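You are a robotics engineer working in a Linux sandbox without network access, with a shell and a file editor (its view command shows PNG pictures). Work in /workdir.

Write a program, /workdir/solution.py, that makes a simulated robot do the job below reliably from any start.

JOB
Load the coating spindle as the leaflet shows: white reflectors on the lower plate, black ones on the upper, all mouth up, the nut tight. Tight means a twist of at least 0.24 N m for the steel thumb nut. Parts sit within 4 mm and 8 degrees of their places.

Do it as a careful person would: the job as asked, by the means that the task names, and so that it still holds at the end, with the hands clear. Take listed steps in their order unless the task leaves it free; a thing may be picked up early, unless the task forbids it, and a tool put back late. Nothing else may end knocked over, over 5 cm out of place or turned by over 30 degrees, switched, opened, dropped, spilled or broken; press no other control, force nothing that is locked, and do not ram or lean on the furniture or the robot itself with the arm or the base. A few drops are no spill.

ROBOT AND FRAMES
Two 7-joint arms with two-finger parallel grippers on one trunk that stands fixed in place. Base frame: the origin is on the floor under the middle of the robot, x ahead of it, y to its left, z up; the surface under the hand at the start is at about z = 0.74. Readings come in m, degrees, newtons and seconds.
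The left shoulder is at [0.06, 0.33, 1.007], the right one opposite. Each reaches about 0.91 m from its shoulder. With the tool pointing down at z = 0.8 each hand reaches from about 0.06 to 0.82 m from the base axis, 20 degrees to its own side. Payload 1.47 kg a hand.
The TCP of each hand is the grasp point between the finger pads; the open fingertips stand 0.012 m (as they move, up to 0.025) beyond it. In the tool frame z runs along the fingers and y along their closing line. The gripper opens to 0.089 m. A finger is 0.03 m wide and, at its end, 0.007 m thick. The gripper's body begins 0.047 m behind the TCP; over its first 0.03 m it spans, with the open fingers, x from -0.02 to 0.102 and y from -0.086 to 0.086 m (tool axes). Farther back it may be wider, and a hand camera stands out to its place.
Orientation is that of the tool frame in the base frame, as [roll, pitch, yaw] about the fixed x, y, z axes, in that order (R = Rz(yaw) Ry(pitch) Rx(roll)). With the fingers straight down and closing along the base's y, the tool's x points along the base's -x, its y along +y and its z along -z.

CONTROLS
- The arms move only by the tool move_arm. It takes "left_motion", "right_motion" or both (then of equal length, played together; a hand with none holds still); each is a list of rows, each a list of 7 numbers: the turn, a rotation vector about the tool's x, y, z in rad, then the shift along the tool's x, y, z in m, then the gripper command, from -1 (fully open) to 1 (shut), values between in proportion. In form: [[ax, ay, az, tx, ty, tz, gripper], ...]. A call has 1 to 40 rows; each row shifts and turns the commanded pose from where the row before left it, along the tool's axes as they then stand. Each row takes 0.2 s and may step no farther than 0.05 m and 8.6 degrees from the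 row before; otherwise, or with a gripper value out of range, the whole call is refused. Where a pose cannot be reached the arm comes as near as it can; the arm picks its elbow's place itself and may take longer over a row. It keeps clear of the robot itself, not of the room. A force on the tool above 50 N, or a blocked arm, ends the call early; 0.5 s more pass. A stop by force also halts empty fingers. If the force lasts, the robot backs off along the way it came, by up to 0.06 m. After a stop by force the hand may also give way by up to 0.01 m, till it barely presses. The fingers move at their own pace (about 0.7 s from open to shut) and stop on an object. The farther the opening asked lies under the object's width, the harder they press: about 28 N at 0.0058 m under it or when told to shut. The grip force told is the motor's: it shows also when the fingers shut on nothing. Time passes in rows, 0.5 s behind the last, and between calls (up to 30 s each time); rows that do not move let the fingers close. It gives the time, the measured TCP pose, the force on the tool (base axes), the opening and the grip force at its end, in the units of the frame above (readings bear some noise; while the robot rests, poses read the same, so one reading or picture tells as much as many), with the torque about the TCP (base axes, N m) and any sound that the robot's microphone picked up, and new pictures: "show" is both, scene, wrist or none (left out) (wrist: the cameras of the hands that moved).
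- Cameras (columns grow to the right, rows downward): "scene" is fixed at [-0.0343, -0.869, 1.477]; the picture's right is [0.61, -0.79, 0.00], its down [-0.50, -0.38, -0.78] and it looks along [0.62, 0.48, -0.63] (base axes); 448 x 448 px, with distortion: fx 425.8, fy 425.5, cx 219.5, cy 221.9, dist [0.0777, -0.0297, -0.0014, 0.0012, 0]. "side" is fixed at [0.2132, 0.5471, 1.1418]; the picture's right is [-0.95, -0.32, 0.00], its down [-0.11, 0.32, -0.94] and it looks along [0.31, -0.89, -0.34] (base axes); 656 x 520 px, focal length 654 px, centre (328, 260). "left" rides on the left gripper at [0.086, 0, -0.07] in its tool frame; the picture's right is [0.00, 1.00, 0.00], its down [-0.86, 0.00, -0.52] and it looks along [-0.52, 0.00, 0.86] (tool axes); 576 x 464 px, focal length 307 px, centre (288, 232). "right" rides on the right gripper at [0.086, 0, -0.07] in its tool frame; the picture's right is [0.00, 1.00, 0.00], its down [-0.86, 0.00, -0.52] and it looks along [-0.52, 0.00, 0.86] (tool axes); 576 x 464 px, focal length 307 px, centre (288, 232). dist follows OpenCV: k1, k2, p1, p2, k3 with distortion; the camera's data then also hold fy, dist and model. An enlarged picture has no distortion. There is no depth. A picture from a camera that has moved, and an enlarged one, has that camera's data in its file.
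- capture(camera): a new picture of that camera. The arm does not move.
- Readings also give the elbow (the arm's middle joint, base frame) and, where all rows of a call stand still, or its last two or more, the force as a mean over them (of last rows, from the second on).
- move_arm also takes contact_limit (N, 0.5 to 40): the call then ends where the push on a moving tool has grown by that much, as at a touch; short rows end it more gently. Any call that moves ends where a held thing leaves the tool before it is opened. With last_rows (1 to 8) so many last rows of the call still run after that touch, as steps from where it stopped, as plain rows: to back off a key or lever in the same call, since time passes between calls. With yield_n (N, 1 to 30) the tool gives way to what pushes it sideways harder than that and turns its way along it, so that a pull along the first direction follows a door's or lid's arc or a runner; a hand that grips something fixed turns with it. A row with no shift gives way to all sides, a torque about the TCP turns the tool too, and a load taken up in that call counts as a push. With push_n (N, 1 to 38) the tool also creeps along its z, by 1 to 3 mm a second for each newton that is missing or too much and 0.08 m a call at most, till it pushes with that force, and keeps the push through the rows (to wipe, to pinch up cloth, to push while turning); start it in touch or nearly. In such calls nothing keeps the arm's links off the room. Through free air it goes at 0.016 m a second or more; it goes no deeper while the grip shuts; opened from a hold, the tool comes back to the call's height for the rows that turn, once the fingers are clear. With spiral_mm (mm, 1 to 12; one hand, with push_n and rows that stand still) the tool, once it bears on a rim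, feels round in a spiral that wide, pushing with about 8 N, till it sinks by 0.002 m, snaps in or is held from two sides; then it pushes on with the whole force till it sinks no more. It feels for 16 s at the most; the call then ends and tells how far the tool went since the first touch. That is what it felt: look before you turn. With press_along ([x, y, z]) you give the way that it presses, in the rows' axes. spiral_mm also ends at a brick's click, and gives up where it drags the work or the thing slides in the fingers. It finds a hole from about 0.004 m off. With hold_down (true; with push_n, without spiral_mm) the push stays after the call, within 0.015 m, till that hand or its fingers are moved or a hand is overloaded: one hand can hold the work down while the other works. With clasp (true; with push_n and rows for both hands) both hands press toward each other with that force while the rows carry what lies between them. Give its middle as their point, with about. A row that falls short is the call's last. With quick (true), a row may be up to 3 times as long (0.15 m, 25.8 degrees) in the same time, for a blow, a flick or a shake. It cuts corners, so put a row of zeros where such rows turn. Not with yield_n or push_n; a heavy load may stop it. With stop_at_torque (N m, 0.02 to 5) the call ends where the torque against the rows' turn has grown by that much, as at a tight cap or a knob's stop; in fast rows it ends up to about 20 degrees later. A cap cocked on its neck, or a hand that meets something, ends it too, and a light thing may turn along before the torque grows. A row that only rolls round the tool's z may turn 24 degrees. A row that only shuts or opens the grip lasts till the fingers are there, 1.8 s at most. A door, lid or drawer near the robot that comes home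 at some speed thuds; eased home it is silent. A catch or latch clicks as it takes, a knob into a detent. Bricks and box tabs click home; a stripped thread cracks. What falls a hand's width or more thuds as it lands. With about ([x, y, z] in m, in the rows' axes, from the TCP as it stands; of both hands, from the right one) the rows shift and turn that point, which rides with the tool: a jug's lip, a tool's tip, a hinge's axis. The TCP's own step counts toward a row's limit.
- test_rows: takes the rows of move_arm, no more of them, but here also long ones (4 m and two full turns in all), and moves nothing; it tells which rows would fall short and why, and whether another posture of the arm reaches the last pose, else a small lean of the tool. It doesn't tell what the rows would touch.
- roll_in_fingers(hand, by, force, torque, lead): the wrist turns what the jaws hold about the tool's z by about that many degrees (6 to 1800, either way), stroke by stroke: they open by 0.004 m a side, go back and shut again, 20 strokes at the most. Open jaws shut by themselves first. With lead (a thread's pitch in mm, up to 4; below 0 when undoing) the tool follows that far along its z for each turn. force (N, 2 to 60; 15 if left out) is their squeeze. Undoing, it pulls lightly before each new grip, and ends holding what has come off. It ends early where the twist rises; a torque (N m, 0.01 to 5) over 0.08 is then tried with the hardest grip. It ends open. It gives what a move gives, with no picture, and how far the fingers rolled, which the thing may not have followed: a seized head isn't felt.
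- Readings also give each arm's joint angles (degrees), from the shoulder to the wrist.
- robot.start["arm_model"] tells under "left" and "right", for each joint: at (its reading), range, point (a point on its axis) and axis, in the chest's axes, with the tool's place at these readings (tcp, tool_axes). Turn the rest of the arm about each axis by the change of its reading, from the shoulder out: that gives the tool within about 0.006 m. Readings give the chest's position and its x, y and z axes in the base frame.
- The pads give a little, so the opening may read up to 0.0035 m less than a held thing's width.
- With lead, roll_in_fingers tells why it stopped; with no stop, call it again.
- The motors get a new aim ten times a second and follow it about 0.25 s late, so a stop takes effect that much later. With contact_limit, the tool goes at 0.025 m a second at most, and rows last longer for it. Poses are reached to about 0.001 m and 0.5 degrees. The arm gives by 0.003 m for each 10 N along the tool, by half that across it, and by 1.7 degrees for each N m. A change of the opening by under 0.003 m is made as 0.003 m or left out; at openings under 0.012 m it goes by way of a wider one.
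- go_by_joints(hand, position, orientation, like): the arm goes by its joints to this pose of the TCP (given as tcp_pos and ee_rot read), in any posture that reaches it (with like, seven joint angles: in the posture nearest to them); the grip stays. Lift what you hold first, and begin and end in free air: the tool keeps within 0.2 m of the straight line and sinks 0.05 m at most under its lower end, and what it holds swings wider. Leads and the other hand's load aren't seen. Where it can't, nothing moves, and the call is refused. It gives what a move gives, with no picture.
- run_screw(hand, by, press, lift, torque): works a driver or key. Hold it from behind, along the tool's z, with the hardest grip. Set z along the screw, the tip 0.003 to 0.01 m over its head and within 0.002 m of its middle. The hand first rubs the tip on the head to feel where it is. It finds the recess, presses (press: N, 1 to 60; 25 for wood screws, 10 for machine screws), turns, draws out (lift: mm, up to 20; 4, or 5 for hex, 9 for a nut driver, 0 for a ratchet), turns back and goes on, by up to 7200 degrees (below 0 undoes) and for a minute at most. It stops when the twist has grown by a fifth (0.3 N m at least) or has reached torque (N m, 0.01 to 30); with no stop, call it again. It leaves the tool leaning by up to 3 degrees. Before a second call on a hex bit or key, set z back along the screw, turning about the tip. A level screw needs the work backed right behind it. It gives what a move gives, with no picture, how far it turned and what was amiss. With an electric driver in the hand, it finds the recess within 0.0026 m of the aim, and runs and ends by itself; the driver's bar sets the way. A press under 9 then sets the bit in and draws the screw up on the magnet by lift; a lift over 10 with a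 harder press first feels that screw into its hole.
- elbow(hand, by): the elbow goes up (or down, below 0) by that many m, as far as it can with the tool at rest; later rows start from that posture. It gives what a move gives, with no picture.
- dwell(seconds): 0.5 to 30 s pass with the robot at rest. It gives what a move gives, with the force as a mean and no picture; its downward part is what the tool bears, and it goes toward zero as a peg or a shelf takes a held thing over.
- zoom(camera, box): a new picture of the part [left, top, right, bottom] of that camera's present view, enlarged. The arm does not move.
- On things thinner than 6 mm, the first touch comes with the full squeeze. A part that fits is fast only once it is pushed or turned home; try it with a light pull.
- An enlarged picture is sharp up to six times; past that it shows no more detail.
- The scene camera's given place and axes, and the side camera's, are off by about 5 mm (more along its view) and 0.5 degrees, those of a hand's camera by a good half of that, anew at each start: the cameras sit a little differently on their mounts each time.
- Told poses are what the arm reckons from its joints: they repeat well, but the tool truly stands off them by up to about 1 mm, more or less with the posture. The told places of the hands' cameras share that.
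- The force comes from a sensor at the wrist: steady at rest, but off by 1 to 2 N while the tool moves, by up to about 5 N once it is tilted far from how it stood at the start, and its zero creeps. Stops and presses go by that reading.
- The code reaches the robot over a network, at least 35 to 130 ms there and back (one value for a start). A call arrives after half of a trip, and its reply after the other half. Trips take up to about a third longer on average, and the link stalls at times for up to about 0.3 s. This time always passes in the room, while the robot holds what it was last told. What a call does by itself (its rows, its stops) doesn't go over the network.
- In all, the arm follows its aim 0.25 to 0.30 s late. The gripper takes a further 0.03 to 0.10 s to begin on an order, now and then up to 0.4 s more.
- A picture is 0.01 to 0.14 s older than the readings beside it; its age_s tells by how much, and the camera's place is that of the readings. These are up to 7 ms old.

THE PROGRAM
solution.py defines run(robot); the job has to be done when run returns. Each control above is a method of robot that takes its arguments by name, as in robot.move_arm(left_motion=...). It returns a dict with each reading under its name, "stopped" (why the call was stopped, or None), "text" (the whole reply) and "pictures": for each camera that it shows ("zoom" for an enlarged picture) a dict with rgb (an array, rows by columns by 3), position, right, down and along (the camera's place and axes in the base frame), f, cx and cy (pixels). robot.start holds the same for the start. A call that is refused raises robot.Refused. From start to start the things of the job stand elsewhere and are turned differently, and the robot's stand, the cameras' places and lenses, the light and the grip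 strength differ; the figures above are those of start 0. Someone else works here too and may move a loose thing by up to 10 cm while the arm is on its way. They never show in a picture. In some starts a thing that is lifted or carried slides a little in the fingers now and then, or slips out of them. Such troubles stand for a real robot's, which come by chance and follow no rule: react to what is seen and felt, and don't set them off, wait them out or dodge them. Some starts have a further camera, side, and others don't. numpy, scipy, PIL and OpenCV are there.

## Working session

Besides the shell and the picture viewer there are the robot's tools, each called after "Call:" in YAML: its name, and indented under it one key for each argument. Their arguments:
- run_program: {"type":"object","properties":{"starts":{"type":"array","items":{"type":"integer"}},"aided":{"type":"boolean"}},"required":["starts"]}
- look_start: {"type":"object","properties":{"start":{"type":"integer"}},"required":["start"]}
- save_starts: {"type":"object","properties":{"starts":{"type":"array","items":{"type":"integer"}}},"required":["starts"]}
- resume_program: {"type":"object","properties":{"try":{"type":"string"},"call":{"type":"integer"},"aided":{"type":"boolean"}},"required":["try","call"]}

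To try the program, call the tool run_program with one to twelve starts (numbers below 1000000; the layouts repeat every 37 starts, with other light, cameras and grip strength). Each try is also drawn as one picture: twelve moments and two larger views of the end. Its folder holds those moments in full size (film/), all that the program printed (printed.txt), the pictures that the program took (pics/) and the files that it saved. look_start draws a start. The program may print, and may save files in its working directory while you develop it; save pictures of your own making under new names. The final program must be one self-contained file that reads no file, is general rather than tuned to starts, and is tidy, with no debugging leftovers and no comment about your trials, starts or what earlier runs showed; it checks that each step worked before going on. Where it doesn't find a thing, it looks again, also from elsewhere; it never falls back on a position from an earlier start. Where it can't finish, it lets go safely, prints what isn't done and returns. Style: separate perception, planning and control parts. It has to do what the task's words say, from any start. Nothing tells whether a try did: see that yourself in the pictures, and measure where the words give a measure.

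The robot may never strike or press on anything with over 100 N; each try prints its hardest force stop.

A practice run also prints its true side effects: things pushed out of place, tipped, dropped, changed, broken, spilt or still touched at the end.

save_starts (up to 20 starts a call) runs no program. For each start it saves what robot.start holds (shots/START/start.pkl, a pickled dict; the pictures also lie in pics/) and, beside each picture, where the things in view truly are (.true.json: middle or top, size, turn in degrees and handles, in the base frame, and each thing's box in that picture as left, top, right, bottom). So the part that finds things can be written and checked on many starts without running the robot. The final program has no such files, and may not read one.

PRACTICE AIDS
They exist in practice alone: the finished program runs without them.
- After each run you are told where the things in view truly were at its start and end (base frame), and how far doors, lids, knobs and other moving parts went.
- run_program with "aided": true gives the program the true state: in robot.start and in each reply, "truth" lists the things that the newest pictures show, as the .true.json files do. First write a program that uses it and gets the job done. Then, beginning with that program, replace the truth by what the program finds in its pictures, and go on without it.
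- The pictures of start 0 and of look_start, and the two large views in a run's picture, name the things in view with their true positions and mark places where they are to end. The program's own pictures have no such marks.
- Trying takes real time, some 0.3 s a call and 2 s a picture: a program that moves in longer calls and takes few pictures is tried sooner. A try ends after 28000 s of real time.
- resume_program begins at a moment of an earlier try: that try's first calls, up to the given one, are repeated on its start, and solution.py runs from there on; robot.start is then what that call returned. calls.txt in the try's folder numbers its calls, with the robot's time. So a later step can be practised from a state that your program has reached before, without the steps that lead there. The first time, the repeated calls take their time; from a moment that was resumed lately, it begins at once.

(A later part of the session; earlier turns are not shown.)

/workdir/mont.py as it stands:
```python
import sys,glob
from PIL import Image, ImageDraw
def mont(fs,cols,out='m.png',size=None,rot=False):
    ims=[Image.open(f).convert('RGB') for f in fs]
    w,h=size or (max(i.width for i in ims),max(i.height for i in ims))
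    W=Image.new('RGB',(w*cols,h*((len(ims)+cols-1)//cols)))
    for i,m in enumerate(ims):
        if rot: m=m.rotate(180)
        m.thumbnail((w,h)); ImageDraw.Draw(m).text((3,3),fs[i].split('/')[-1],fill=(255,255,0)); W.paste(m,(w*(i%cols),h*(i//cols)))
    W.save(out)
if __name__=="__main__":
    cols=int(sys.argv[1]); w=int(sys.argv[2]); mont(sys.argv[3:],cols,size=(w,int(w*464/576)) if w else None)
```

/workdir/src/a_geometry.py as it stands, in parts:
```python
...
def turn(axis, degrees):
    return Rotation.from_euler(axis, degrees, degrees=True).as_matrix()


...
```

```bash
cd /workdir && ls runs/013_start0 | head -20 && tail -8 runs/013_start0/calls.txt | cut -c1-300 && tail -32 runs/013_start0/log.txt | cut -c1-260 && cat x_exp.py | head -60
```

```text
calls.txt
film
film.png
log.txt
pics
printed.txt
solution.py
v001.pkl
v001_survey.jpg
v002.pkl
v002_survey.jpg
v003.pkl
v003_survey.jpg
v004.pkl
v004_survey.jpg
v005.pkl
v005_survey.jpg
v006.pkl
v006_survey.jpg
v007.pkl
347 401.7 s go_by_joints
348 402.5 s go_by_joints
349 403.3 s move_arm
350 403.4 s zoom
351 403.5 s zoom
352 404.3 s move_arm
353 405.1 s move_arm
354 406.4 s move_arm
 377.8 #259    held [-0.07  0.21  0.01  0.09  0.02 -0.  ] world [-0.07 -0.21 -0.01  0.09 -0.02  0.  ] 0.65 101
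 377.8 #259    view 68 mark
 377.8 #259    mark [-0.18  0.11 -0.    0.   -0.   -0.02] 0.74 48
 380.6 #261    settle [-0.47 -0.13  0.59  0.09 -0.02 -0.  ]
 381.4 #262    settle [ 0.83 -0.23  0.09  0.19 -0.02 -0.  ]
 382.2 #263    settle [ 0.33  0.77  0.39  0.09 -0.02 -0.  ]
 383.0 #264    settle [-0.47  0.07  0.59  0.19 -0.02 -0.  ]
 385.6 #266    lower False [ 0.23 -0.33  0.09  0.09 -0.02 -0.  ] F [-0.4  0.1  3.2] [0.06, 0.09, -0.01]
 387.8 #268    view 69 seated lot ring
 387.8 #268    seated [ 0.25 -0.09 -0.   -0.   -0.   27.77] 0.62
 387.8 #268 PICK thumb nut [ 577.95 -114.99  740.  ] tilt 0.00 30.00 0.00 loads True
 388.8 #269    travel 30 top 952.30 to [ 577.95 -114.99  828.07] [30.  0.]
 391.0 #270       leg 29 [ 22.  26.   1. 105.  -0.  48.  -7.] [-1. -0.  1.  0. -0. -0.  0.]
 391.0 #270    view 70 pick thumb nut
 391.0 #270    seen [-0.26 -0.39 -0.   -0.    0.   -1.69] 0.59
 393.1 #271    settle [ 0.31  0.78 -0.07 -0.    0.    0.1 ]
 393.9 #272    settle [ 0.21 -1.02 -0.37 -0.    0.    0.1 ]
 394.6 #273    settle [-0.59 -0.02 -0.17 -0.    0.    0.1 ]
 395.4 #274    settle [ 0.61  0.58  0.03 -0.    0.    0.1 ]
 397.4 #276    down False [-0.19  0.38  0.43 -0.05  0.09  0.1 ] [ 0.1 -0.3 -0.1]
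 399.4 #277    grasp thumb nut w 31.50 27.60 [ 0.2 -0.3 -0.2]
 399.4 #277    stand [-10.   0.  15.]
 399.4 #277    travel 30 top 937.40 to [ 650.74 -388.45  934.4 ] [0. 0.]
 401.7 #279       leg 26 [-2. 24. -0. 89.  0. 66. -6.] [ 0. -0. -0.  0.  0. -0. -0.]
 402.5 #280       leg 29 [-4. 25. -2. 88.  1. 66. -6.] [ 1. -0. -2.  0.  1. -0. -0.]
 403.3 #281    view 71 held thumb nut
 403.3 #281    held [-0.74 -0.66  0.17 -0.01  0.18 -0.  ] world [-0.74  0.66 -0.17 -0.01 -0.18  0.  ] 0.57 77
 403.3 #281    view 72 mark
 403.3 #281    mark [-0.3   0.22 -0.    0.   -0.    0.01] 0.64 48
 405.1 #283    settle [ 0.33  0.09  0.74 -0.21 -0.28 -0.  ]
 406.4 #284    TEXT ["stopped in row 4 (right hand): the force on the tool changed by as much as was asked; the commanded pose now lies on the row's line, as far along as the tool got"]
 406.4 #284    lower True [ 0.73 -0.11  8.14 -0.21 -0.28 -0.  ] F [ 0.9  0.1 -0.3] [0.02, 0.03, 0.0]

def run(robot):
    job = Job(robot); a = job.arm; idle = job.idle_arm
    idle.move(idle.pose.shifted(0.05 * UP), Frame(np.array([0.35, 0.5, 1.15]), idle.pose.R))
    g = Frame(np.array([0.6, -0.39, 1.0]), tool_axes(0, 0))
    q = a.kinematics.upright(g.p[None], g.R[None])[0][0]
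    a.go_by_joints(g, q); dbg("j", rel(a.pose, g))
    cmd = g
    def step(d, n=1, **kw):
        nonlocal cmd
        a.play([[0, 0, 0, *(cmd.R.T @ (np.array(d) * MM / n)).tolist(), -1.0]] * n, **kw); cmd = cmd.shifted(np.array(d) * MM)
        dbg(rel(cmd, g)[:3], "err", rel(a.pose, cmd), np.degrees(a.joints))
    for i in range(3): step([0, 0, 0])
    for i in range(12): step([0.25, 0, 0])
    for i in range(8): step([-0.25, 0, 0])
    for i in range(10): step([0, 0.25, 0])
    for i in range(10): step([0, 0, -4])
    for i in range(4): step([0, 0, -8], 3, contact_limit=6)
```

```bash
cd /workdir && cat > solution.py <<'EOF'
import numpy as np, cv2
def show(tag, r):
    extra = [l for l in r.get("text", "").split("\n") if l and not l.startswith(("left_", "right_", "t:", "chest", "right joints", "left joints"))]
    print(tag, r["t"], r["right_tcp_pos"], r["right_ee_rot"], "w", r["right_width"], "F", r["right_ft_force"], "M", r["right_moment"], "j7", r["right_joint angles"][6], "stopped", r.get("stopped"), extra)
def run(robot):
    print(list(robot.start.keys()))
    show("start", robot.start)
    for i in range(4):
        r = robot.roll_in_fingers(hand="right", by=1800, force=15, torque=0.35, lead=1.25)
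        show("roll", r)
        if i == 0: print(list(r.keys()))
        p = robot.capture(camera="right")["pictures"]["right"]
        cv2.imwrite(f"n{i}.png", p["rgb"][..., ::-1])
EOF
```

```text
(no output)
```

Call:
resume_program:
  try: "013_start0"
  call: 354

```text
start 0: the program ran to its end; ended at 615 s after 8 calls; force stops 0; side effects: none; picture: runs/014_start0/film.png
truly, at the start (base frame, m): tier plate middle [0.728, -0.228, 0.753], turned -96.0 degrees; brass spacer middle [0.53, -0.454, 0.751], turned -132.0 degrees; white raw reflector middle [0.406, -0.455, 0.756], turned -72.0 degrees; white raw reflector middle [0.685, -0.071, 0.756], turned -52.0 degrees; white raw reflector middle [0.802, -0.47, 0.756], turned -178.0 degrees; white raw reflector middle [0.493, -0.115, 0.756], turned 1.0 degrees; tier plate middle [0.742, -0.607, 0.753], turned -82.0 degrees; brass spacer middle [0.516, -0.388, 0.751], turned 15.0 degrees; black raw reflector middle [0.643, -0.751, 0.756], turned -48.0 degrees; black raw reflector middle [0.46, -0.634, 0.756], turned 171.0 degrees; black raw reflector middle [0.532, -0.291, 0.756], turned -148.0 degrees; black raw reflector middle [0.59, -0.551, 0.756], turned 105.0 degrees; shield disc middle [0.61, 0.069, 0.747], turned -148.0 degrees; lot ring middle [0.384, -0.145, 0.745], turned 75.0 degrees; steel thumb nut middle [0.577, -0.116, 0.747], turned 24.0 degrees; coating spindle middle [0.66, -0.39, 0.815], turned -90.0 degrees
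truly, at the end (base frame, m): tier plate middle [0.66, -0.39, 0.769], turned 179.0 degrees; brass spacer middle [0.661, -0.389, 0.794], turned -45.0 degrees; white raw reflector middle [0.701, -0.351, 0.785], turned -42.0 degrees; white raw reflector middle [0.62, -0.428, 0.785], turned -66.0 degrees; white raw reflector middle [0.699, -0.43, 0.785], turned -74.0 degrees; white raw reflector middle [0.622, -0.349, 0.785], turned -44.0 degrees; tier plate middle [0.661, -0.39, 0.818], turned -91.0 degrees; brass spacer middle [0.661, -0.39, 0.843], turned 149.0 degrees; black raw reflector middle [0.621, -0.429, 0.834], turned 14.0 degrees; black raw reflector middle [0.622, -0.35, 0.834], turned -176.0 degrees; black raw reflector middle [0.701, -0.351, 0.834], turned -133.0 degrees; black raw reflector middle [0.7, -0.43, 0.834], turned 134.0 degrees; shield disc middle [0.661, -0.39, 0.861], turned -178.0 degrees; lot ring middle [0.661, -0.39, 0.873], turned 45.0 degrees; steel thumb nut middle [0.66, -0.39, 0.885], turned 120.0 degrees; coating spindle middle [0.66, -0.39, 0.815], turned -90.0 degrees
['stopped', 'text', 't', 'left_tcp_pos', 'left_ee_rot', 'left_ft_force', 'left_moment', 'left_width', 'left_grip_force', 'left_joint angles', 'left_elbow', 'right_tcp_pos', 'right_ee_rot', 'right_ft_force', 'right_moment', 'right_width', 'right_grip_force', 'right_joint angles', 'right_elbow', "right joints allow a turn about the tool's z of", 'chest position', 'chest axes', 'stopped in row 4 (right hand)', 'pictures', 'arm_model']
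start 406.4 [0.6621, -0.3887, 0.9147] [179.8, -0.1, 0.0] w 0.0307 F [0.9, -0.1, -1.0] M [0.02, 0.03, 0.0] j7 -6.0 stopped stopped in row 4 (right hand): the force on the tool changed by as much as was asked; the commanded pose now lies on the row's line, as far along as the tool got ["stopped in row 4 (right hand): the force on the tool changed by as much as was asked; the commanded pose now lies on the row's line, as far along as the tool got"]
roll 470.7 [0.6618, -0.389, 0.9145] [179.3, -0.4, 179.8] w 0.0473 F [0.1, -0.2, -0.2] M [0.03, 0.03, 0.0] j7 163.9 stopped None ['fingers rolled: 1080.0', 'strokes: 7']
['stopped', 'text', 't', 'left_tcp_pos', 'left_ee_rot', 'left_ft_force', 'left_mean force', 'left_moment', 'left_width', 'left_grip_force', 'left_joint angles', 'left_elbow', 'right_tcp_pos', 'right_ee_rot', 'right_ft_force', 'right_mean force', 'right_moment', 'right_width', 'right_grip_force', 'right_joint angles', 'right_elbow', 'chest position', 'chest axes', 'fingers rolled', 'strokes', 'pictures']
roll 533.0 [0.6615, -0.389, 0.9118] [179.4, 0.0, 179.1] w 0.0473 F [0.1, -0.2, -0.1] M [0.04, 0.03, -0.01] j7 164.7 stopped None ['fingers rolled: 900.0', 'strokes: 6']
roll 578.9 [0.6612, -0.3891, 0.9112] [-179.4, 0.0, 13.9] w 0.0473 F [-0.1, 0.0, -0.1] M [0.02, 0.01, -0.01] j7 -19.4 stopped the twist at the wrist rose to the torque asked for ['fingers rolled: 386.0', 'strokes: 5', 'stopped: the twist at the wrist rose to the torque asked for']
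roll 615.1 [0.6613, -0.3892, 0.9106] [-179.2, 0.0, 12.0] w 0.0465 F [-0.2, 0.1, 0.2] M [0.0, -0.01, 0.0] j7 -17.7 stopped the twist at the wrist rose to the torque asked for ['fingers rolled: 234.0', 'strokes: 5', 'stopped: the twist at the wrist rose to the torque asked for']
```

```bash
cd /workdir && tail -9 runs/014_start0/calls.txt && python3 mont.py 2 576 runs/014_start0/n0.png runs/014_start0/n1.png runs/014_start0/n2.png runs/014_start0/n3.png && cat > solution.py <<'EOF'
import numpy as np, cv2
def show(tag, r):
    extra = [l for l in r.get("text", "").split("\n") if l and not l.startswith(("left_", "right_", "t:", "chest", "right joints", "left joints"))]
    print(tag, r["t"], r["right_tcp_pos"], r["right_ee_rot"], "w", r["right_width"], r["right_grip_force"], "F", r["right_ft_force"], "M", r["right_moment"], "j7", r["right_joint angles"][6], extra)
def run(robot):
    show("start", robot.start)
    r = robot.move_arm(right_motion=[[0,0,0,0,0,0.003,-0.05]]); show("down", r)
    r = robot.move_arm(right_motion=[[0,0,0,0,0,0,1]]); show("shut", r)
    r = robot.move_arm(right_motion=[[0,0,0,0,0,0,1]]); show("shut", r)
    for i in range(14):
        r = robot.move_arm(right_motion=[[0,0,np.radians(0.5),0,0,0,1]]); show("cw", r)
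    for i in range(24):
        r = robot.move_arm(right_motion=[[0,0,np.radians(-1),0,0,0,1]]); show("ccw", r)
EOF
```

```text
354 406.4 s move_arm
355 470.7 s roll_in_fingers
356 470.7 s capture
357 533.0 s roll_in_fingers
358 533.0 s capture
359 578.9 s roll_in_fingers
360 578.9 s capture
361 615.1 s roll_in_fingers
362 615.1 s capture
```

View /workdir/m.png

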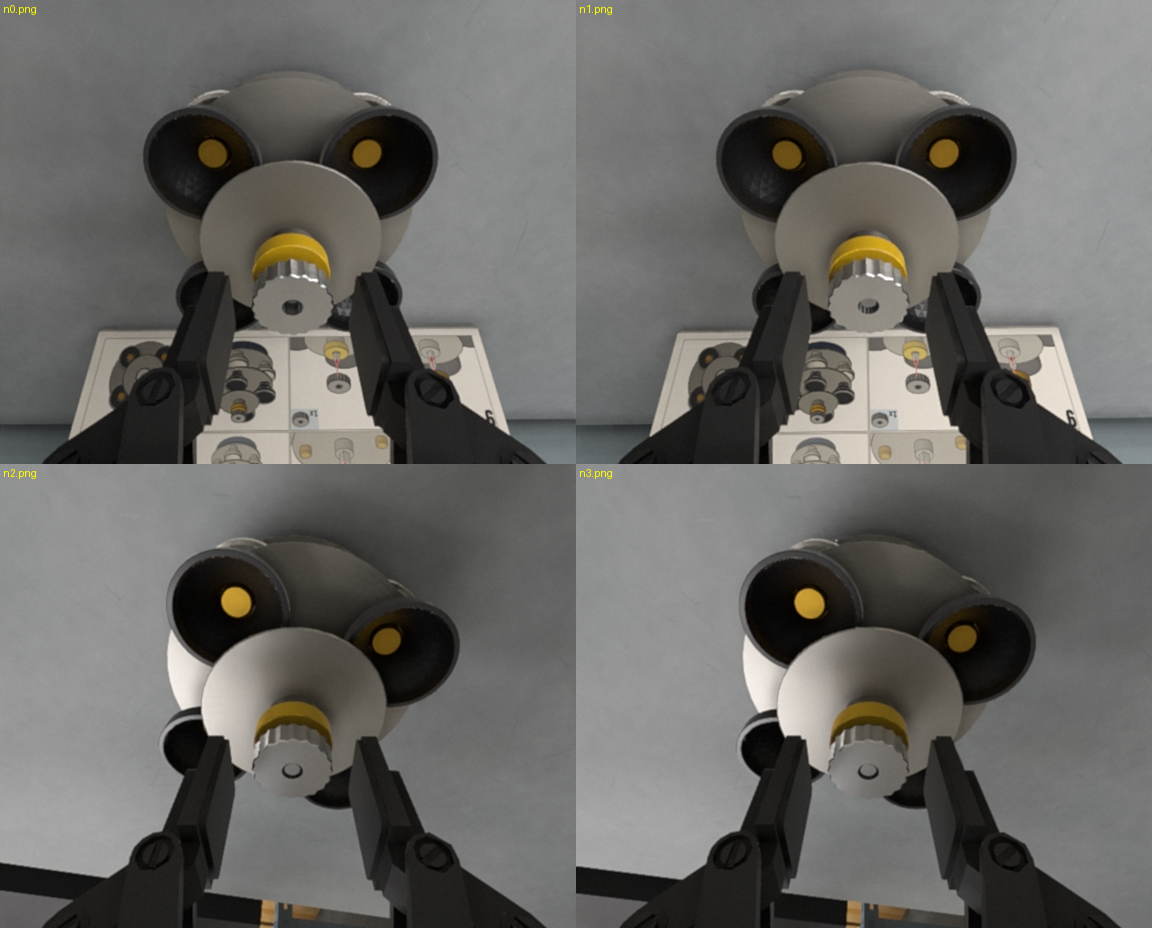

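Call:
resume_program:
  try: "014_start0"
  call: 360

```text
start 0: the program ran to its end; ended at 612 s after 41 calls; force stops 0; side effects: cs nut is still touched; picture: runs/015_start0/film.png
truly, at the start (base frame, m): tier plate middle [0.728, -0.228, 0.753], turned -96.0 degrees; brass spacer middle [0.53, -0.454, 0.751], turned -132.0 degrees; white raw reflector middle [0.406, -0.455, 0.756], turned -72.0 degrees; white raw reflector middle [0.685, -0.071, 0.756], turned -52.0 degrees; white raw reflector middle [0.802, -0.47, 0.756], turned -178.0 degrees; white raw reflector middle [0.493, -0.115, 0.756], turned 1.0 degrees; tier plate middle [0.742, -0.607, 0.753], turned -82.0 degrees; brass spacer middle [0.516, -0.388, 0.751], turned 15.0 degrees; black raw reflector middle [0.643, -0.751, 0.756], turned -48.0 degrees; black raw reflector middle [0.46, -0.634, 0.756], turned 171.0 degrees; black raw reflector middle [0.532, -0.291, 0.756], turned -148.0 degrees; black raw reflector middle [0.59, -0.551, 0.756], turned 105.0 degrees; shield disc middle [0.61, 0.069, 0.747], turned -148.0 degrees; lot ring middle [0.384, -0.145, 0.745], turned 75.0 degrees; steel thumb nut middle [0.577, -0.116, 0.747], turned 24.0 degrees; coating spindle middle [0.66, -0.39, 0.815], turned -90.0 degrees
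truly, at the end (base frame, m): tier plate middle [0.66, -0.39, 0.769], turned 179.0 degrees; white raw reflector middle [0.701, -0.351, 0.785], turned -41.0 degrees; white raw reflector middle [0.62, -0.428, 0.785], turned -65.0 degrees; white raw reflector middle [0.699, -0.43, 0.785], turned -73.0 degrees; white raw reflector middle [0.622, -0.35, 0.785], turned -43.0 degrees; tier plate middle [0.661, -0.39, 0.818], turned -90.0 degrees; black raw reflector middle [0.621, -0.429, 0.834], turned 14.0 degrees; black raw reflector middle [0.621, -0.35, 0.834], turned -176.0 degrees; black raw reflector middle [0.701, -0.351, 0.834], turned -132.0 degrees; black raw reflector middle [0.7, -0.43, 0.834], turned 134.0 degrees; shield disc middle [0.661, -0.39, 0.861], turned -178.0 degrees; lot ring middle [0.661, -0.39, 0.873], turned 45.0 degrees; steel thumb nut middle [0.66, -0.39, 0.885], turned 132.0 degrees; coating spindle middle [0.66, -0.39, 0.815], turned -90.0 degrees; leaflet middle [0.939, -0.39, 0.873], turned -90.0 degrees
] M [0.03, 0.0, 0.0] j7 -16.3 []
ccw 596.8 [0.6618, -0.389, 0.9079] [-179.5, -0.1, 11.8] w 0.0312 27.7 F [0.0, 0.1, 0.2] M [-0.09, 0.03, 0.0] j7 -17.3 []
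ccw 597.6 [0.6618, -0.389, 0.9079] [-179.6, -0.1, 12.7] w 0.0312 28.4 F [-0.1, 0.0, 0.3] M [0.0, 0.02, -0.1] j7 -18.1 []
ccw 598.4 [0.6617, -0.3889, 0.9079] [-179.6, 0.0, 13.5] w 0.0307 27.8 F [-0.1, -0.1, 0.2] M [0.03, 0.01, -0.14] j7 -18.8 []
ccw 599.2 [0.6617, -0.3889, 0.9079] [-179.6, 0.0, 14.4] w 0.0307 28.0 F [-0.1, 0.3, 0.3] M [0.02, 0.0, -0.21] j7 -19.7 []
ccw 600.0 [0.6617, -0.389, 0.9079] [-179.5, 0.1, 15.3] w 0.0307 28.0 F [0.1, 0.3, 0.3] M [0.02, 0.05, -0.21] j7 -20.6 []
ccw 600.8 [0.6616, -0.389, 0.9079] [-179.5, 0.1, 16.3] w 0.0312 28.3 F [-0.3, 0.7, 0.2] M [-0.03, 0.03, -0.31] j7 -21.6 []
ccw 601.6 [0.6615, -0.3891, 0.9079] [-179.4, -0.4, 17.3] w 0.0312 28.1 F [-0.2, 0.6, 0.0] M [-0.07, -0.02, -0.31] j7 -22.7 []
ccw 602.4 [0.6615, -0.3891, 0.9079] [-179.4, -0.3, 18.2] w 0.0312 28.1 F [-0.1, 0.3, 0.3] M [0.02, 0.02, -0.41] j7 -23.5 []
ccw 603.2 [0.6615, -0.3891, 0.9079] [-179.4, -0.3, 19.1] w 0.0312 27.8 F [-0.5, 0.5, 0.4] M [-0.05, -0.02, -0.36] j7 -24.4 []
ccw 604.0 [0.6614, -0.3891, 0.9079] [-179.4, -0.3, 20.1] w 0.0312 27.8 F [0.4, 0.0, 0.1] M [-0.07, -0.01, -0.36] j7 -25.3 []
ccw 604.8 [0.6614, -0.389, 0.9079] [-179.4, -0.3, 21.1] w 0.0312 28.0 F [0.2, 0.0, 0.1] M [0.05, 0.04, -0.39] j7 -26.2 []
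ccw 605.6 [0.6614, -0.389, 0.9079] [-179.5, -0.3, 22.1] w 0.0312 27.5 F [-0.2, -0.1, 0.4] M [0.1, 0.07, -0.35] j7 -27.1 []
ccw 606.4 [0.6614, -0.389, 0.9079] [-179.5, -0.3, 23.1] w 0.0312 27.7 F [1.1, -0.3, 0.1] M [0.01, 0.0, -0.37] j7 -28.1 []
ccw 607.2 [0.6614, -0.389, 0.9079] [-179.5, -0.3, 24.1] w 0.0312 28.2 F [-0.4, 0.3, 0.3] M [-0.1, -0.05, -0.25] j7 -29.0 []
ccw 608.0 [0.6614, -0.389, 0.9079] [-179.5, -0.3, 25.1] w 0.0312 27.8 F [0.3, 0.1, 0.1] M [0.12, 0.12, -0.33] j7 -30.0 []
ccw 608.8 [0.6614, -0.389, 0.9079] [-179.5, -0.3, 26.2] w 0.0312 27.5 F [-0.8, 0.8, 0.6] M [-0.16, -0.1, -0.23] j7 -31.0 []
ccw 609.6 [0.6614, -0.3889, 0.9079] [-179.6, -0.3, 27.2] w 0.0312 28.0 F [1.2, 0.2, 0.1] M [-0.02, -0.05, -0.34] j7 -31.9 []
ccw 610.4 [0.6614, -0.3889, 0.9079] [-179.6, -0.3, 28.3] w 0.0312 27.8 F [0.8, 0.2, 0.1] M [0.09, 0.09, -0.29] j7 -33.0 []
ccw 611.2 [0.6614, -0.3889, 0.9079] [-179.6, -0.3, 29.4] w 0.0312 28.0 F [-0.8, 0.9, 0.6] M [-0.16, -0.12, -0.22] j7 -34.0 []
ccw 612.0 [0.6614, -0.3889, 0.9079] [-179.6, -0.3, 30.1] w 0.0312 28.4 F [0.6, 0.4, 0.2] M [0.08, 0.07, -0.28] j7 -34.7 []
```

```bash
cd /workdir && cut -c1-200 runs/015_start0/printed.txt | head -24
```

```text
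start 578.9 [0.6612, -0.389, 0.9111] [-179.4, 0.0, 13.9] w 0.0473 0.1 F [-0.1, 0.0, 0.0] M [0.02, 0.01, -0.01] j7 -19.4 ['taken']
down 579.8 [0.6615, -0.3891, 0.908] [-179.3, 0.0, 13.9] w 0.0473 0.2 F [0.0, 0.0, 0.0] M [0.02, 0.03, -0.01] j7 -19.4 []
shut 580.8 [0.6616, -0.3891, 0.9081] [-179.4, 0.0, 13.9] w 0.0312 28.2 F [0.0, 0.0, 0.3] M [-0.07, 0.02, 0.06] j7 -19.4 []
shut 581.5 [0.6615, -0.3891, 0.9081] [-179.4, 0.0, 13.9] w 0.0312 27.8 F [-0.1, 0.1, 0.2] M [-0.15, 0.03, 0.06] j7 -19.4 []
cw 582.4 [0.6615, -0.3891, 0.9081] [-179.4, 0.0, 13.9] w 0.0312 28.0 F [0.0, -0.1, 0.2] M [-0.1, 0.03, 0.23] j7 -19.4 []
cw 583.1 [0.6616, -0.3891, 0.9081] [-179.4, 0.0, 13.5] w 0.0312 27.7 F [0.2, -0.5, 0.1] M [-0.03, 0.0, 0.37] j7 -19.0 []
cw 584.0 [0.6616, -0.389, 0.9081] [-179.5, 0.0, 13.1] w 0.0312 28.0 F [0.2, -0.8, 0.1] M [0.0, 0.01, 0.37] j7 -18.6 []
cw 584.8 [0.6617, -0.389, 0.908] [-179.5, -0.1, 12.7] w 0.0312 27.5 F [0.5, -0.7, 0.2] M [-0.05, 0.05, 0.36] j7 -18.2 []
cw 585.6 [0.6617, -0.389, 0.908] [-179.5, -0.1, 12.1] w 0.0312 28.1 F [0.4, -0.5, 0.3] M [-0.01, 0.03, 0.42] j7 -17.6 []
cw 586.4 [0.6617, -0.389, 0.908] [-179.5, -0.1, 11.7] w 0.0312 27.9 F [0.2, -0.5, 0.2] M [0.12, 0.0, 0.3] j7 -17.3 []
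cw 587.2 [0.6618, -0.389, 0.908] [-179.5, -0.1, 11.2] w 0.0312 28.0 F [0.1, -0.4, 0.1] M [0.01, -0.01, 0.4] j7 -16.7 []
cw 588.0 [0.6618, -0.389, 0.908] [-179.5, -0.1, 10.7] w 0.0312 28.1 F [0.3, -0.5, 0.1] M [-0.06, 0.03, 0.37] j7 -16.3 []
cw 588.8 [0.6619, -0.389, 0.908] [-179.5, -0.2, 10.1] w 0.0315 28.1 F [0.0, -0.4, 0.1] M [0.06, 0.0, 0.36] j7 -15.7 []
cw 589.6 [0.6619, -0.389, 0.908] [-179.5, -0.2, 9.6] w 0.0315 28.1 F [0.0, 0.1, 0.2] M [0.02, 0.0, 0.35] j7 -15.3 []
cw 590.4 [0.6619, -0.389, 0.908] [-179.5, -0.2, 9.2] w 0.0315 27.9 F [0.1, -0.4, 0.1] M [0.11, 0.0, 0.26] j7 -14.8 []
cw 591.2 [0.6619, -0.389, 0.908] [-179.5, -0.2, 8.6] w 0.0315 27.5 F [0.1, 0.0, 0.1] M [-0.1, 0.0, 0.31] j7 -14.4 []
cw 592.0 [0.6619, -0.3891, 0.9079] [-179.3, -0.1, 7.9] w 0.0315 27.6 F [0.3, -0.1, 0.1] M [-0.01, -0.01, 0.32] j7 -13.8 []
cw 592.8 [0.662, -0.3891, 0.9079] [-179.4, -0.2, 7.5] w 0.0315 27.7 F [0.1, 0.3, 0.2] M [0.0, -0.02, 0.32] j7 -13.4 []
ccw 593.6 [0.6619, -0.3891, 0.9079] [-179.4, -0.1, 7.7] w 0.0315 28.0 F [0.0, 0.3, 0.1] M [0.0, 0.0, -0.11] j7 -13.6 []
ccw 594.4 [0.6619, -0.3891, 0.9079] [-179.4, -0.1, 8.6] w 0.0315 28.1 F [-0.1, 0.2, 0.2] M [-0.04, -0.01, -0.09] j7 -14.4 []
ccw 595.2 [0.6618, -0.389, 0.9079] [-179.5, -0.1, 9.7] w 0.0315 27.3 F [-0.2, 0.1, 0.2] M [0.0, -0.01, -0.01] j7 -15.4 []
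ccw 596.0 [0.6619, -0.389, 0.9079] [-179.5, -0.1, 10.8] w 0.0312 28.2 F [-0.1, -0.1, 0.2] M [0.03, 0.0, 0.0] j7 -16.3 []
ccw 596.8 [0.6618, -0.389, 0.9079] [-179.5, -0.1, 11.8] w 0.0312 27.7 F [0.0, 0.1, 0.2] M [-0.09, 0.03, 0.0] j7 -17.3 []
ccw 597.6 [0.6618, -0.389, 0.9079] [-179.6, -0.1, 12.7] w 0.0312 28.4 F [-0.1, 0.0, 0.3] M [0.0, 0.02, -0.1] j7 -18.1 []
```

```bash
cd /workdir && cat > solution.py <<'EOF'
import numpy as np, cv2
LOG = open("log.txt", "w")
def nut(robot):
    r = robot.capture(camera="right")
    t = r.get("truth")
    things = t if isinstance(t, list) else t.get("things", t)
    return [(x.get("turn", x.get("turned")), x.get("middle")) if isinstance(x, dict) and "nut" in str(x.get("name")) else None for x in things if "nut" in str(x)] , [x for x in things if "nut" in str(x)]
def show(tag, r, robot=None):
    extra = [l for l in r.get("text", "").split("\n") if l and not l.startswith(("left_", "right_", "t:", "chest", "right joints", "left joints"))]
    print(tag, r["t"], r["right_tcp_pos"], r["right_ee_rot"], "w", r["right_width"], r["right_grip_force"], "F", r["right_ft_force"], "M", r["right_moment"], "j7", r["right_joint angles"][6], extra, nut(robot)[1] if robot else "", file=LOG, flush=True)
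def run(robot):
    show("start", robot.start, robot)
    r = robot.move_arm(right_motion=[[0,0,0,0,0,0.003,-0.05]]); show("down", r)
    r = robot.roll_in_fingers(hand="right", by=1800, force=15, torque=0.07, lead=1.25); show("roll", r, robot)
    r = robot.move_arm(right_motion=[[0,0,0,0,0,0,1]]); show("shut", r)
    for i in range(30):
        r = robot.move_arm(right_motion=[[0,0,np.radians(2),0,0,0,1]]); show("cw", r, robot)
EOF
```

```text
(no output)
```

Call:
resume_program:
  try: "014_start0"
  call: 358
  aided: true

```text
start 0: the program ran to its end; ended at 600 s after 65 calls; force stops 0; side effects: cs nut is still touched; picture: runs/016_start0/film.png
truly, at the start (base frame, m): tier plate middle [0.728, -0.228, 0.753], turned -96.0 degrees; brass spacer middle [0.53, -0.454, 0.751], turned -132.0 degrees; white raw reflector middle [0.406, -0.455, 0.756], turned -72.0 degrees; white raw reflector middle [0.685, -0.071, 0.756], turned -52.0 degrees; white raw reflector middle [0.802, -0.47, 0.756], turned -178.0 degrees; white raw reflector middle [0.493, -0.115, 0.756], turned 1.0 degrees; tier plate middle [0.742, -0.607, 0.753], turned -82.0 degrees; brass spacer middle [0.516, -0.388, 0.751], turned 15.0 degrees; black raw reflector middle [0.643, -0.751, 0.756], turned -48.0 degrees; black raw reflector middle [0.46, -0.634, 0.756], turned 171.0 degrees; black raw reflector middle [0.532, -0.291, 0.756], turned -148.0 degrees; black raw reflector middle [0.59, -0.551, 0.756], turned 105.0 degrees; shield disc middle [0.61, 0.069, 0.747], turned -148.0 degrees; lot ring middle [0.384, -0.145, 0.745], turned 75.0 degrees; steel thumb nut middle [0.577, -0.116, 0.747], turned 24.0 degrees; coating spindle middle [0.66,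 -0.39, 0.815], turned -90.0 degrees
truly, at the end (base frame, m): tier plate middle [0.66, -0.39, 0.769], turned 178.0 degrees; white raw reflector middle [0.701, -0.352, 0.785], turned -42.0 degrees; white raw reflector middle [0.619, -0.428, 0.785], turned -67.0 degrees; white raw reflector middle [0.699, -0.43, 0.785], turned -74.0 degrees; white raw reflector middle [0.622, -0.348, 0.785], turned -44.0 degrees; tier plate middle [0.66, -0.39, 0.818], turned -91.0 degrees; black raw reflector middle [0.619, -0.429, 0.834], turned 19.0 degrees; black raw reflector middle [0.621, -0.349, 0.834], turned -179.0 degrees; black raw reflector middle [0.7, -0.352, 0.834], turned -133.0 degrees; black raw reflector middle [0.698, -0.43, 0.834], turned 134.0 degrees; shield disc middle [0.66, -0.39, 0.861], turned -179.0 degrees; lot ring middle [0.66, -0.39, 0.873], turned 45.0 degrees; steel thumb nut middle [0.66, -0.39, 0.885], turned 125.0 degrees; coating spindle middle [0.66, -0.39, 0.815], turned -90.0 degrees; leaflet middle [0.939, -0.39, 0.873], turned -90.0 degrees
```

```bash
cd /workdir && head -3 runs/016_start0/log.txt | cut -c1-700; sed -e "s/'name'.*'middle'/middle/" runs/016_start0/log.txt | cut -c1-260
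```

```text
start 533.0 [0.6614, -0.3891, 0.9119] [179.4, 0.0, 179.1] w 0.0473 0.1 F [0.1, -0.1, 0.0] M [0.03, 0.03, -0.01] j7 164.7 ['taken'] [{'name': 'steel thumb nut', 'centre': [0.66, -0.39, 0.886], 'size': [0.032, 0.032, 0.014], 'yaw': 164.0, 'tilt': 0, 'foot_top_z': [0.879, 0.893]}]
down 533.9 [0.661, -0.3883, 0.9096] [179.4, 0.0, 179.1] w 0.0473 0.2 F [0.0, -0.2, -0.1] M [0.02, 0.01, -0.02] j7 164.7 [] 
roll 572.7 [0.6606, -0.3895, 0.9086] [-179.8, 0.9, -109.6] w 0.0473 0.0 F [0.0, 0.1, 0.1] M [0.0, 0.0, -0.02] j7 97.2 ['fingers rolled: 326.0', 'strokes: 4', 'stopped: the twist at the wrist rose to the torque asked for'] [{'name': 'steel thumb nut', 'centre': [0.66, -0.39, 0.885], 'size': [0.032, 0.032, 0.014], 'yaw': 178.0, 'tilt': 0, 'foot_top_z': [0.878, 0.892]}]
start 533.0 [0.6614, -0.3891, 0.9119] [179.4, 0.0, 179.1] w 0.0473 0.1 F [0.1, -0.1, 0.0] M [0.03, 0.03, -0.01] j7 164.7 ['taken'] [{'name': 'steel thumb nut', 'centre': [0.66, -0.39, 0.886], 'size': [0.032, 0.032, 0.014], 'yaw': 164.0, 'tilt': 0, 'foot_top_z'
down 533.9 [0.661, -0.3883, 0.9096] [179.4, 0.0, 179.1] w 0.0473 0.2 F [0.0, -0.2, -0.1] M [0.02, 0.01, -0.02] j7 164.7 [] 
roll 572.7 [0.6606, -0.3895, 0.9086] [-179.8, 0.9, -109.6] w 0.0473 0.0 F [0.0, 0.1, 0.1] M [0.0, 0.0, -0.02] j7 97.2 ['fingers rolled: 326.0', 'strokes: 4', 'stopped: the twist at the wrist rose to the torque asked for'] [{'name': 'steel thumb nut', 'centre':
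shut 573.9 [0.6606, -0.3895, 0.9087] [-179.8, 0.9, -109.6] w 0.0312 28.4 F [-0.1, 0.0, 0.2] M [0.02, 0.0, -0.01] j7 97.2 [] 
cw 574.7 [0.6606, -0.3895, 0.9087] [-179.8, 0.9, -111.4] w 0.0312 28.1 F [0.1, 0.0, 0.2] M [-0.01, 0.02, 0.07] j7 99.0 [] [{'name': 'steel thumb nut', 'centre': [0.66, -0.39, 0.885], 'size': [0.032, 0.032, 0.014], 'yaw': 176.0, 'tilt': 0, 'foot_top_z': [0.878,
cw 575.6 [0.6606, -0.3895, 0.9087] [-179.8, 0.9, -113.5] w 0.0312 27.9 F [-0.2, -0.1, 0.1] M [0.02, 0.0, 0.09] j7 100.9 [] [{'name': 'steel thumb nut', 'centre': [0.66, -0.39, 0.885], 'size': [0.032, 0.032, 0.014], 'yaw': 174.0, 'tilt': 0, 'foot_top_z': [0.878
cw 576.5 [0.6606, -0.3894, 0.9087] [-179.8, 0.9, -115.5] w 0.0312 27.6 F [-0.1, -0.1, 0.0] M [0.02, 0.02, 0.09] j7 102.9 [] [{'name': 'steel thumb nut', 'centre': [0.66, -0.39, 0.885], 'size': [0.032, 0.032, 0.014], 'yaw': 172.0, 'tilt': 0, 'foot_top_z': [0.87
cw 577.3 [0.6605, -0.3894, 0.9087] [-179.8, 0.9, -117.4] w 0.0312 28.0 F [0.0, -0.2, 0.0] M [0.03, 0.02, 0.09] j7 104.6 [] [{'name': 'steel thumb nut', 'centre': [0.66, -0.39, 0.885], 'size': [0.032, 0.032, 0.014], 'yaw': 170.0, 'tilt': 0, 'foot_top_z': [0.878
cw 578.2 [0.6605, -0.3894, 0.9087] [-179.8, 0.9, -119.3] w 0.0312 28.1 F [-0.2, -0.2, 0.1] M [0.01, 0.01, 0.1] j7 106.5 [] [{'name': 'steel thumb nut', 'centre': [0.66, -0.39, 0.885], 'size': [0.032, 0.032, 0.014], 'yaw': 168.0, 'tilt': 0, 'foot_top_z': [0.878
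cw 579.1 [0.6605, -0.3894, 0.9087] [-179.8, 0.9, -121.5] w 0.0312 28.1 F [0.0, -0.2, -0.1] M [0.01, 0.01, 0.12] j7 108.5 [] [{'name': 'steel thumb nut', 'centre': [0.66, -0.39, 0.885], 'size': [0.032, 0.032, 0.014], 'yaw': 166.0, 'tilt': 0, 'foot_top_z': [0.87
cw 579.9 [0.6605, -0.3894, 0.9086] [-179.8, 0.9, -123.3] w 0.0312 28.1 F [0.0, 0.0, 0.0] M [0.02, 0.03, 0.12] j7 110.3 [] [{'name': 'steel thumb nut', 'centre': [0.66, -0.39, 0.885], 'size': [0.032, 0.032, 0.014], 'yaw': 164.0, 'tilt': 0, 'foot_top_z': [0.878,
cw 580.8 [0.6605, -0.3894, 0.9086] [-179.8, 0.9, -125.2] w 0.0312 27.8 F [0.2, 0.0, 0.0] M [0.03, 0.04, 0.12] j7 112.1 [] [{'name': 'steel thumb nut', 'centre': [0.66, -0.39, 0.885], 'size': [0.032, 0.032, 0.014], 'yaw': 162.0, 'tilt': 0, 'foot_top_z': [0.878,
cw 581.6 [0.6605, -0.3894, 0.9086] [-179.9, 0.9, -127.3] w 0.0312 27.8 F [-0.2, 0.0, 0.2] M [0.02, 0.01, 0.14] j7 114.0 [] [{'name': 'steel thumb nut', 'centre': [0.66, -0.39, 0.885], 'size': [0.032, 0.032, 0.014], 'yaw': 160.0, 'tilt': 0, 'foot_top_z': [0.878
cw 582.6 [0.6605, -0.3894, 0.9086] [180.0, 0.9, -129.4] w 0.0312 27.8 F [-0.3, -0.2, 0.1] M [0.03, 0.01, 0.16] j7 115.9 [] [{'name': 'steel thumb nut', 'centre': [0.66, -0.39, 0.885], 'size': [0.032, 0.032, 0.014], 'yaw': 158.0, 'tilt': 0, 'foot_top_z': [0.878
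cw 583.5 [0.6605, -0.3894, 0.9086] [180.0, 0.9, -131.4] w 0.0312 28.0 F [-0.1, -0.2, 0.1] M [-0.01, 0.0, 0.15] j7 117.9 [] [{'name': 'steel thumb nut', 'centre': [0.66, -0.39, 0.885], 'size': [0.032, 0.032, 0.014], 'yaw': 156.0, 'tilt': 0, 'foot_top_z': [0.878
cw 584.3 [0.6605, -0.3893, 0.9086] [180.0, 0.9, -133.2] w 0.0312 28.2 F [0.1, -0.1, 0.1] M [0.0, 0.03, 0.14] j7 119.5 [] [{'name': 'steel thumb nut', 'centre': [0.66, -0.39, 0.885], 'size': [0.032, 0.032, 0.014], 'yaw': 154.0, 'tilt': 0, 'foot_top_z': [0.878, 
cw 585.2 [0.6604, -0.3893, 0.9086] [180.0, 0.9, -135.2] w 0.0312 27.7 F [0.1, 0.1, 0.1] M [-0.02, -0.03, 0.15] j7 121.4 [] [{'name': 'steel thumb nut', 'centre': [0.66, -0.39, 0.885], 'size': [0.032, 0.032, 0.014], 'yaw': 152.0, 'tilt': 0, 'foot_top_z': [0.878
cw 586.0 [0.6604, -0.3893, 0.9086] [180.0, 0.9, -137.1] w 0.0312 27.9 F [-0.3, 0.5, 0.2] M [-0.02, -0.04, 0.21] j7 123.3 [] [{'name': 'steel thumb nut', 'centre': [0.66, -0.39, 0.885], 'size': [0.032, 0.032, 0.014], 'yaw': 150.0, 'tilt': 0, 'foot_top_z': [0.87
cw 586.9 [0.6604, -0.3893, 0.9086] [179.8, 0.9, -139.3] w 0.0312 28.5 F [-0.3, 0.0, 0.3] M [0.1, 0.04, 0.18] j7 125.3 [] [{'name': 'steel thumb nut', 'centre': [0.66, -0.39, 0.885], 'size': [0.032, 0.032, 0.014], 'yaw': 148.0, 'tilt': 0, 'foot_top_z': [0.878, 
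cw 587.8 [0.6604, -0.3893, 0.9086] [179.9, 0.9, -141.0] w 0.0312 27.6 F [0.2, -0.5, 0.1] M [0.05, 0.04, 0.2] j7 126.9 [] [{'name': 'steel thumb nut', 'centre': [0.66, -0.39, 0.885], 'size': [0.032, 0.032, 0.014], 'yaw': 146.0, 'tilt': 0, 'foot_top_z': [0.878, 
cw 588.6 [0.6604, -0.3893, 0.9086] [179.9, 0.9, -143.0] w 0.0312 28.1 F [-0.8, -0.4, 0.5] M [0.11, 0.02, 0.21] j7 128.8 [] [{'name': 'steel thumb nut', 'centre': [0.66, -0.39, 0.885], 'size': [0.032, 0.032, 0.014], 'yaw': 144.0, 'tilt': 0, 'foot_top_z': [0.878
cw 589.5 [0.6604, -0.3893, 0.9086] [179.9, 0.9, -144.9] w 0.0312 28.6 F [0.3, -0.1, 0.2] M [-0.04, 0.02, 0.25] j7 130.5 [] [{'name': 'steel thumb nut', 'centre': [0.66, -0.39, 0.885], 'size': [0.032, 0.032, 0.014], 'yaw': 142.0, 'tilt': 0, 'foot_top_z': [0.878
cw 590.4 [0.6604, -0.3893, 0.9086] [179.7, 0.8, -147.1] w 0.0312 28.0 F [0.0, -0.1, 0.2] M [0.08, 0.04, 0.28] j7 132.6 [] [{'name': 'steel thumb nut', 'centre': [0.66, -0.39, 0.885], 'size': [0.032, 0.032, 0.014], 'yaw': 140.0, 'tilt': 0, 'foot_top_z': [0.878,
cw 591.2 [0.6604, -0.3893, 0.9086] [179.7, 0.9, -149.1] w 0.0312 28.7 F [-0.4, 0.4, 0.3] M [0.08, 0.02, 0.26] j7 134.5 [] [{'name': 'steel thumb nut', 'centre': [0.66, -0.39, 0.885], 'size': [0.032, 0.032, 0.014], 'yaw': 138.0, 'tilt': 0, 'foot_top_z': [0.878,
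cw 592.1 [0.6604, -0.3893, 0.9086] [179.7, 0.9, -150.8] w 0.0312 27.6 F [-0.2, 0.5, 0.3] M [0.01, -0.04, 0.29] j7 136.1 [] [{'name': 'steel thumb nut', 'centre': [0.66, -0.39, 0.885], 'size': [0.032, 0.032, 0.014], 'yaw': 136.0, 'tilt': 0, 'foot_top_z': [0.878
cw 593.0 [0.6604, -0.3892, 0.9086] [179.7, 0.9, -152.9] w 0.0312 28.0 F [0.1, -0.1, 0.3] M [-0.09, -0.01, 0.31] j7 138.1 [] [{'name': 'steel thumb nut', 'centre': [0.66, -0.39, 0.885], 'size': [0.032, 0.032, 0.014], 'yaw': 134.0, 'tilt': 0, 'foot_top_z': [0.87
cw 593.8 [0.6604, -0.3892, 0.9085] [179.7, 0.9, -155.0] w 0.0312 27.7 F [0.0, -0.1, 0.2] M [-0.1, -0.02, 0.33] j7 140.1 [] [{'name': 'steel thumb nut', 'centre': [0.66, -0.39, 0.885], 'size': [0.032, 0.032, 0.014], 'yaw': 132.0, 'tilt': 0, 'foot_top_z': [0.878
cw 594.7 [0.6605, -0.3892, 0.9086] [179.5, 0.9, -157.1] w 0.0312 27.8 F [-0.2, -0.3, 0.1] M [0.02, -0.06, 0.32] j7 142.0 [] [{'name': 'steel thumb nut', 'centre': [0.66, -0.39, 0.885], 'size': [0.032, 0.032, 0.014], 'yaw': 131.0, 'tilt': 0, 'foot_top_z': [0.87
cw 595.5 [0.6605, -0.3892, 0.9086] [179.6, 0.9, -158.9] w 0.0312 28.2 F [-0.2, -0.4, 0.1] M [0.03, 0.03, 0.35] j7 143.7 [] [{'name': 'steel thumb nut', 'centre': [0.66, -0.39, 0.885], 'size': [0.032, 0.032, 0.014], 'yaw': 129.0, 'tilt': 0, 'foot_top_z': [0.878
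cw 596.4 [0.6604, -0.3892, 0.9086] [179.6, 0.9, -160.9] w 0.0312 28.2 F [0.0, 0.1, 0.2] M [-0.07, 0.0, 0.39] j7 145.6 [] [{'name': 'steel thumb nut', 'centre': [0.66, -0.39, 0.885], 'size': [0.032, 0.032, 0.014], 'yaw': 127.0, 'tilt': 0, 'foot_top_z': [0.878, 
cw 597.2 [0.6605, -0.3891, 0.9085] [179.6, 0.9, -162.6] w 0.0312 27.5 F [-0.1, 0.0, 0.2] M [-0.05, -0.01, 0.41] j7 147.2 [] [{'name': 'steel thumb nut', 'centre': [0.66, -0.39, 0.885], 'size': [0.032, 0.032, 0.014], 'yaw': 126.0, 'tilt': 0, 'foot_top_z': [0.87
cw 598.1 [0.6606, -0.3892, 0.9085] [179.4, 0.8, -165.1] w 0.0315 27.8 F [-0.1, 0.0, 0.3] M [0.05, 0.0, 0.35] j7 149.5 [] [{'name': 'steel thumb nut', 'centre': [0.66, -0.39, 0.885], 'size': [0.032, 0.032, 0.014], 'yaw': 125.0, 'tilt': 0, 'foot_top_z': [0.878, 
cw 599.0 [0.6606, -0.3891, 0.9085] [179.4, 0.9, -167.2] w 0.0315 27.5 F [0.0, 0.1, 0.1] M [-0.03, -0.03, 0.33] j7 151.4 [] [{'name': 'steel thumb nut', 'centre': [0.66, -0.39, 0.885], 'size': [0.032, 0.032, 0.014], 'yaw': 125.0, 'tilt': 0, 'foot_top_z': [0.878
cw 599.8 [0.6606, -0.3891, 0.9085] [179.5, 0.9, -169.1] w 0.0315 27.6 F [0.0, -0.1, 0.2] M [0.02, -0.01, 0.3] j7 153.3 [] [{'name': 'steel thumb nut', 'centre': [0.66, -0.39, 0.885], 'size': [0.032, 0.032, 0.014], 'yaw': 125.0, 'tilt': 0, 'foot_top_z': [0.878,
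```

```bash
cd /workdir
cat > solution.py <<'EOF'
import numpy as np, cv2
LOG = open("log.txt", "w")
def nut(robot):
    r = robot.capture(camera="right")
    return [x["yaw"] for x in r["truth"] if "nut" in x["name"] or "spindle" in x["name"]]
def show(tag, r, robot=None):
    extra = [l for l in r.get("text", "").split("\n") if l and not l.startswith(("left_", "right_", "t:", "chest", "right joints", "left joints"))]
    print(tag, r["t"], r["right_tcp_pos"], r["right_ee_rot"], "w", r["right_width"], r["right_grip_force"], "F", r["right_ft_force"], "M", r["right_moment"], "j7", r["right_joint angles"][6], extra, nut(robot) if robot else "", file=LOG, flush=True)
def run(robot):
    show("start", robot.start, robot)
    r = robot.move_arm(right_motion=[[0,0,0,0,0,0.004,-0.05]]); show("down", r)
    r = robot.roll_in_fingers(hand="right", by=90, force=15, torque=0.3, lead=1.25); show("roll", r, robot)
    r = robot.roll_in_fingers(hand="right", by=720, force=15, torque=0.7, lead=1.25); show("roll", r, robot)
    r = robot.roll_in_fingers(hand="right", by=90, force=15, torque=0.3, lead=1.25); show("roll", r, robot)
EOF
```

```text
(no output)
```

Call:
resume_program:
  try: "014_start0"
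  call: 360
  aided: true

```text
start 0: the program ran to its end; ended at 646 s after 8 calls; force stops 0; side effects: none; picture: runs/017_start0/film.png
truly, at the start (base frame, m): tier plate middle [0.728, -0.228, 0.753], turned -96.0 degrees; brass spacer middle [0.53, -0.454, 0.751], turned -132.0 degrees; white raw reflector middle [0.406, -0.455, 0.756], turned -72.0 degrees; white raw reflector middle [0.685, -0.071, 0.756], turned -52.0 degrees; white raw reflector middle [0.802, -0.47, 0.756], turned -178.0 degrees; white raw reflector middle [0.493, -0.115, 0.756], turned 1.0 degrees; tier plate middle [0.742, -0.607, 0.753], turned -82.0 degrees; brass spacer middle [0.516, -0.388, 0.751], turned 15.0 degrees; black raw reflector middle [0.643, -0.751, 0.756], turned -48.0 degrees; black raw reflector middle [0.46, -0.634, 0.756], turned 171.0 degrees; black raw reflector middle [0.532, -0.291, 0.756], turned -148.0 degrees; black raw reflector middle [0.59, -0.551, 0.756], turned 105.0 degrees; shield disc middle [0.61, 0.069, 0.747], turned -148.0 degrees; lot ring middle [0.384, -0.145, 0.745], turned 75.0 degrees; steel thumb nut middle [0.577, -0.116, 0.747], turned 24.0 degrees; coating spindle middle [0.66, -0.39, 0.815], turned -90.0 degrees
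truly, at the end (base frame, m): tier plate middle [0.66, -0.39, 0.769], turned 178.0 degrees; white raw reflector middle [0.701, -0.352, 0.785], turned -42.0 degrees; white raw reflector middle [0.62, -0.428, 0.785], turned -66.0 degrees; white raw reflector middle [0.699, -0.43, 0.785], turned -74.0 degrees; white raw reflector middle [0.622, -0.349, 0.785], turned -44.0 degrees; tier plate middle [0.661, -0.39, 0.818], turned -91.0 degrees; black raw reflector middle [0.621, -0.429, 0.834], turned 13.0 degrees; black raw reflector middle [0.622, -0.35, 0.834], turned -176.0 degrees; black raw reflector middle [0.701, -0.351, 0.834], turned -133.0 degrees; black raw reflector middle [0.7, -0.43, 0.834], turned 134.0 degrees; shield disc middle [0.661, -0.39, 0.861], turned -178.0 degrees; lot ring middle [0.661, -0.39, 0.873], turned 45.0 degrees; steel thumb nut middle [0.66, -0.39, 0.885], turned 122.0 degrees; coating spindle middle [0.66, -0.39, 0.815], turned -90.0 degrees; leaflet middle [0.939, -0.39, 0.873], turned -90.0 degrees
```

```bash
cd /workdir && cat runs/017_start0/log.txt | cut -c1-500
```

```text
start 578.9 [0.6615, -0.3889, 0.9112] [-179.4, 0.0, 13.9] w 0.0473 0.1 F [-0.1, 0.0, 0.0] M [0.02, 0.01, -0.01] j7 -19.4 ['taken'] [121.0, -90.0]
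down 579.8 [0.6613, -0.3891, 0.907] [-179.3, 0.0, 13.9] w 0.0473 0.1 F [0.1, -0.1, 0.0] M [0.03, 0.03, -0.01] j7 -19.4 [] 
roll 591.5 [0.6614, -0.389, 0.9071] [-179.7, 0.0, 12.1] w 0.0465 0.0 F [-0.1, 0.1, 0.2] M [0.0, 0.01, -0.01] j7 -17.5 ['fingers rolled: 1.0', 'strokes: 2', 'stopped: the twist at the wrist rose to the torque asked for'] [121.0, -90.0]
roll 632.4 [0.6605, -0.3893, 0.9063] [-179.8, 0.6, -110.4] w 0.0467 0.1 F [-0.1, 0.1, 0.1] M [0.0, -0.01, -0.02] j7 98.1 ['fingers rolled: 458.0', 'strokes: 5', 'stopped: it turns too hard, or the strokes slip, at about 0.46 N m'] [122.0, -90.0]
roll 646.0 [0.6604, -0.3892, 0.9063] [-179.9, 0.6, -133.8] w 0.0473 0.0 F [0.0, 0.0, 0.2] M [0.0, 0.01, -0.02] j7 120.2 ['fingers rolled: 22.0', 'strokes: 2', 'stopped: the twist at the wrist rose to the torque asked for'] [122.0, -90.0]
```

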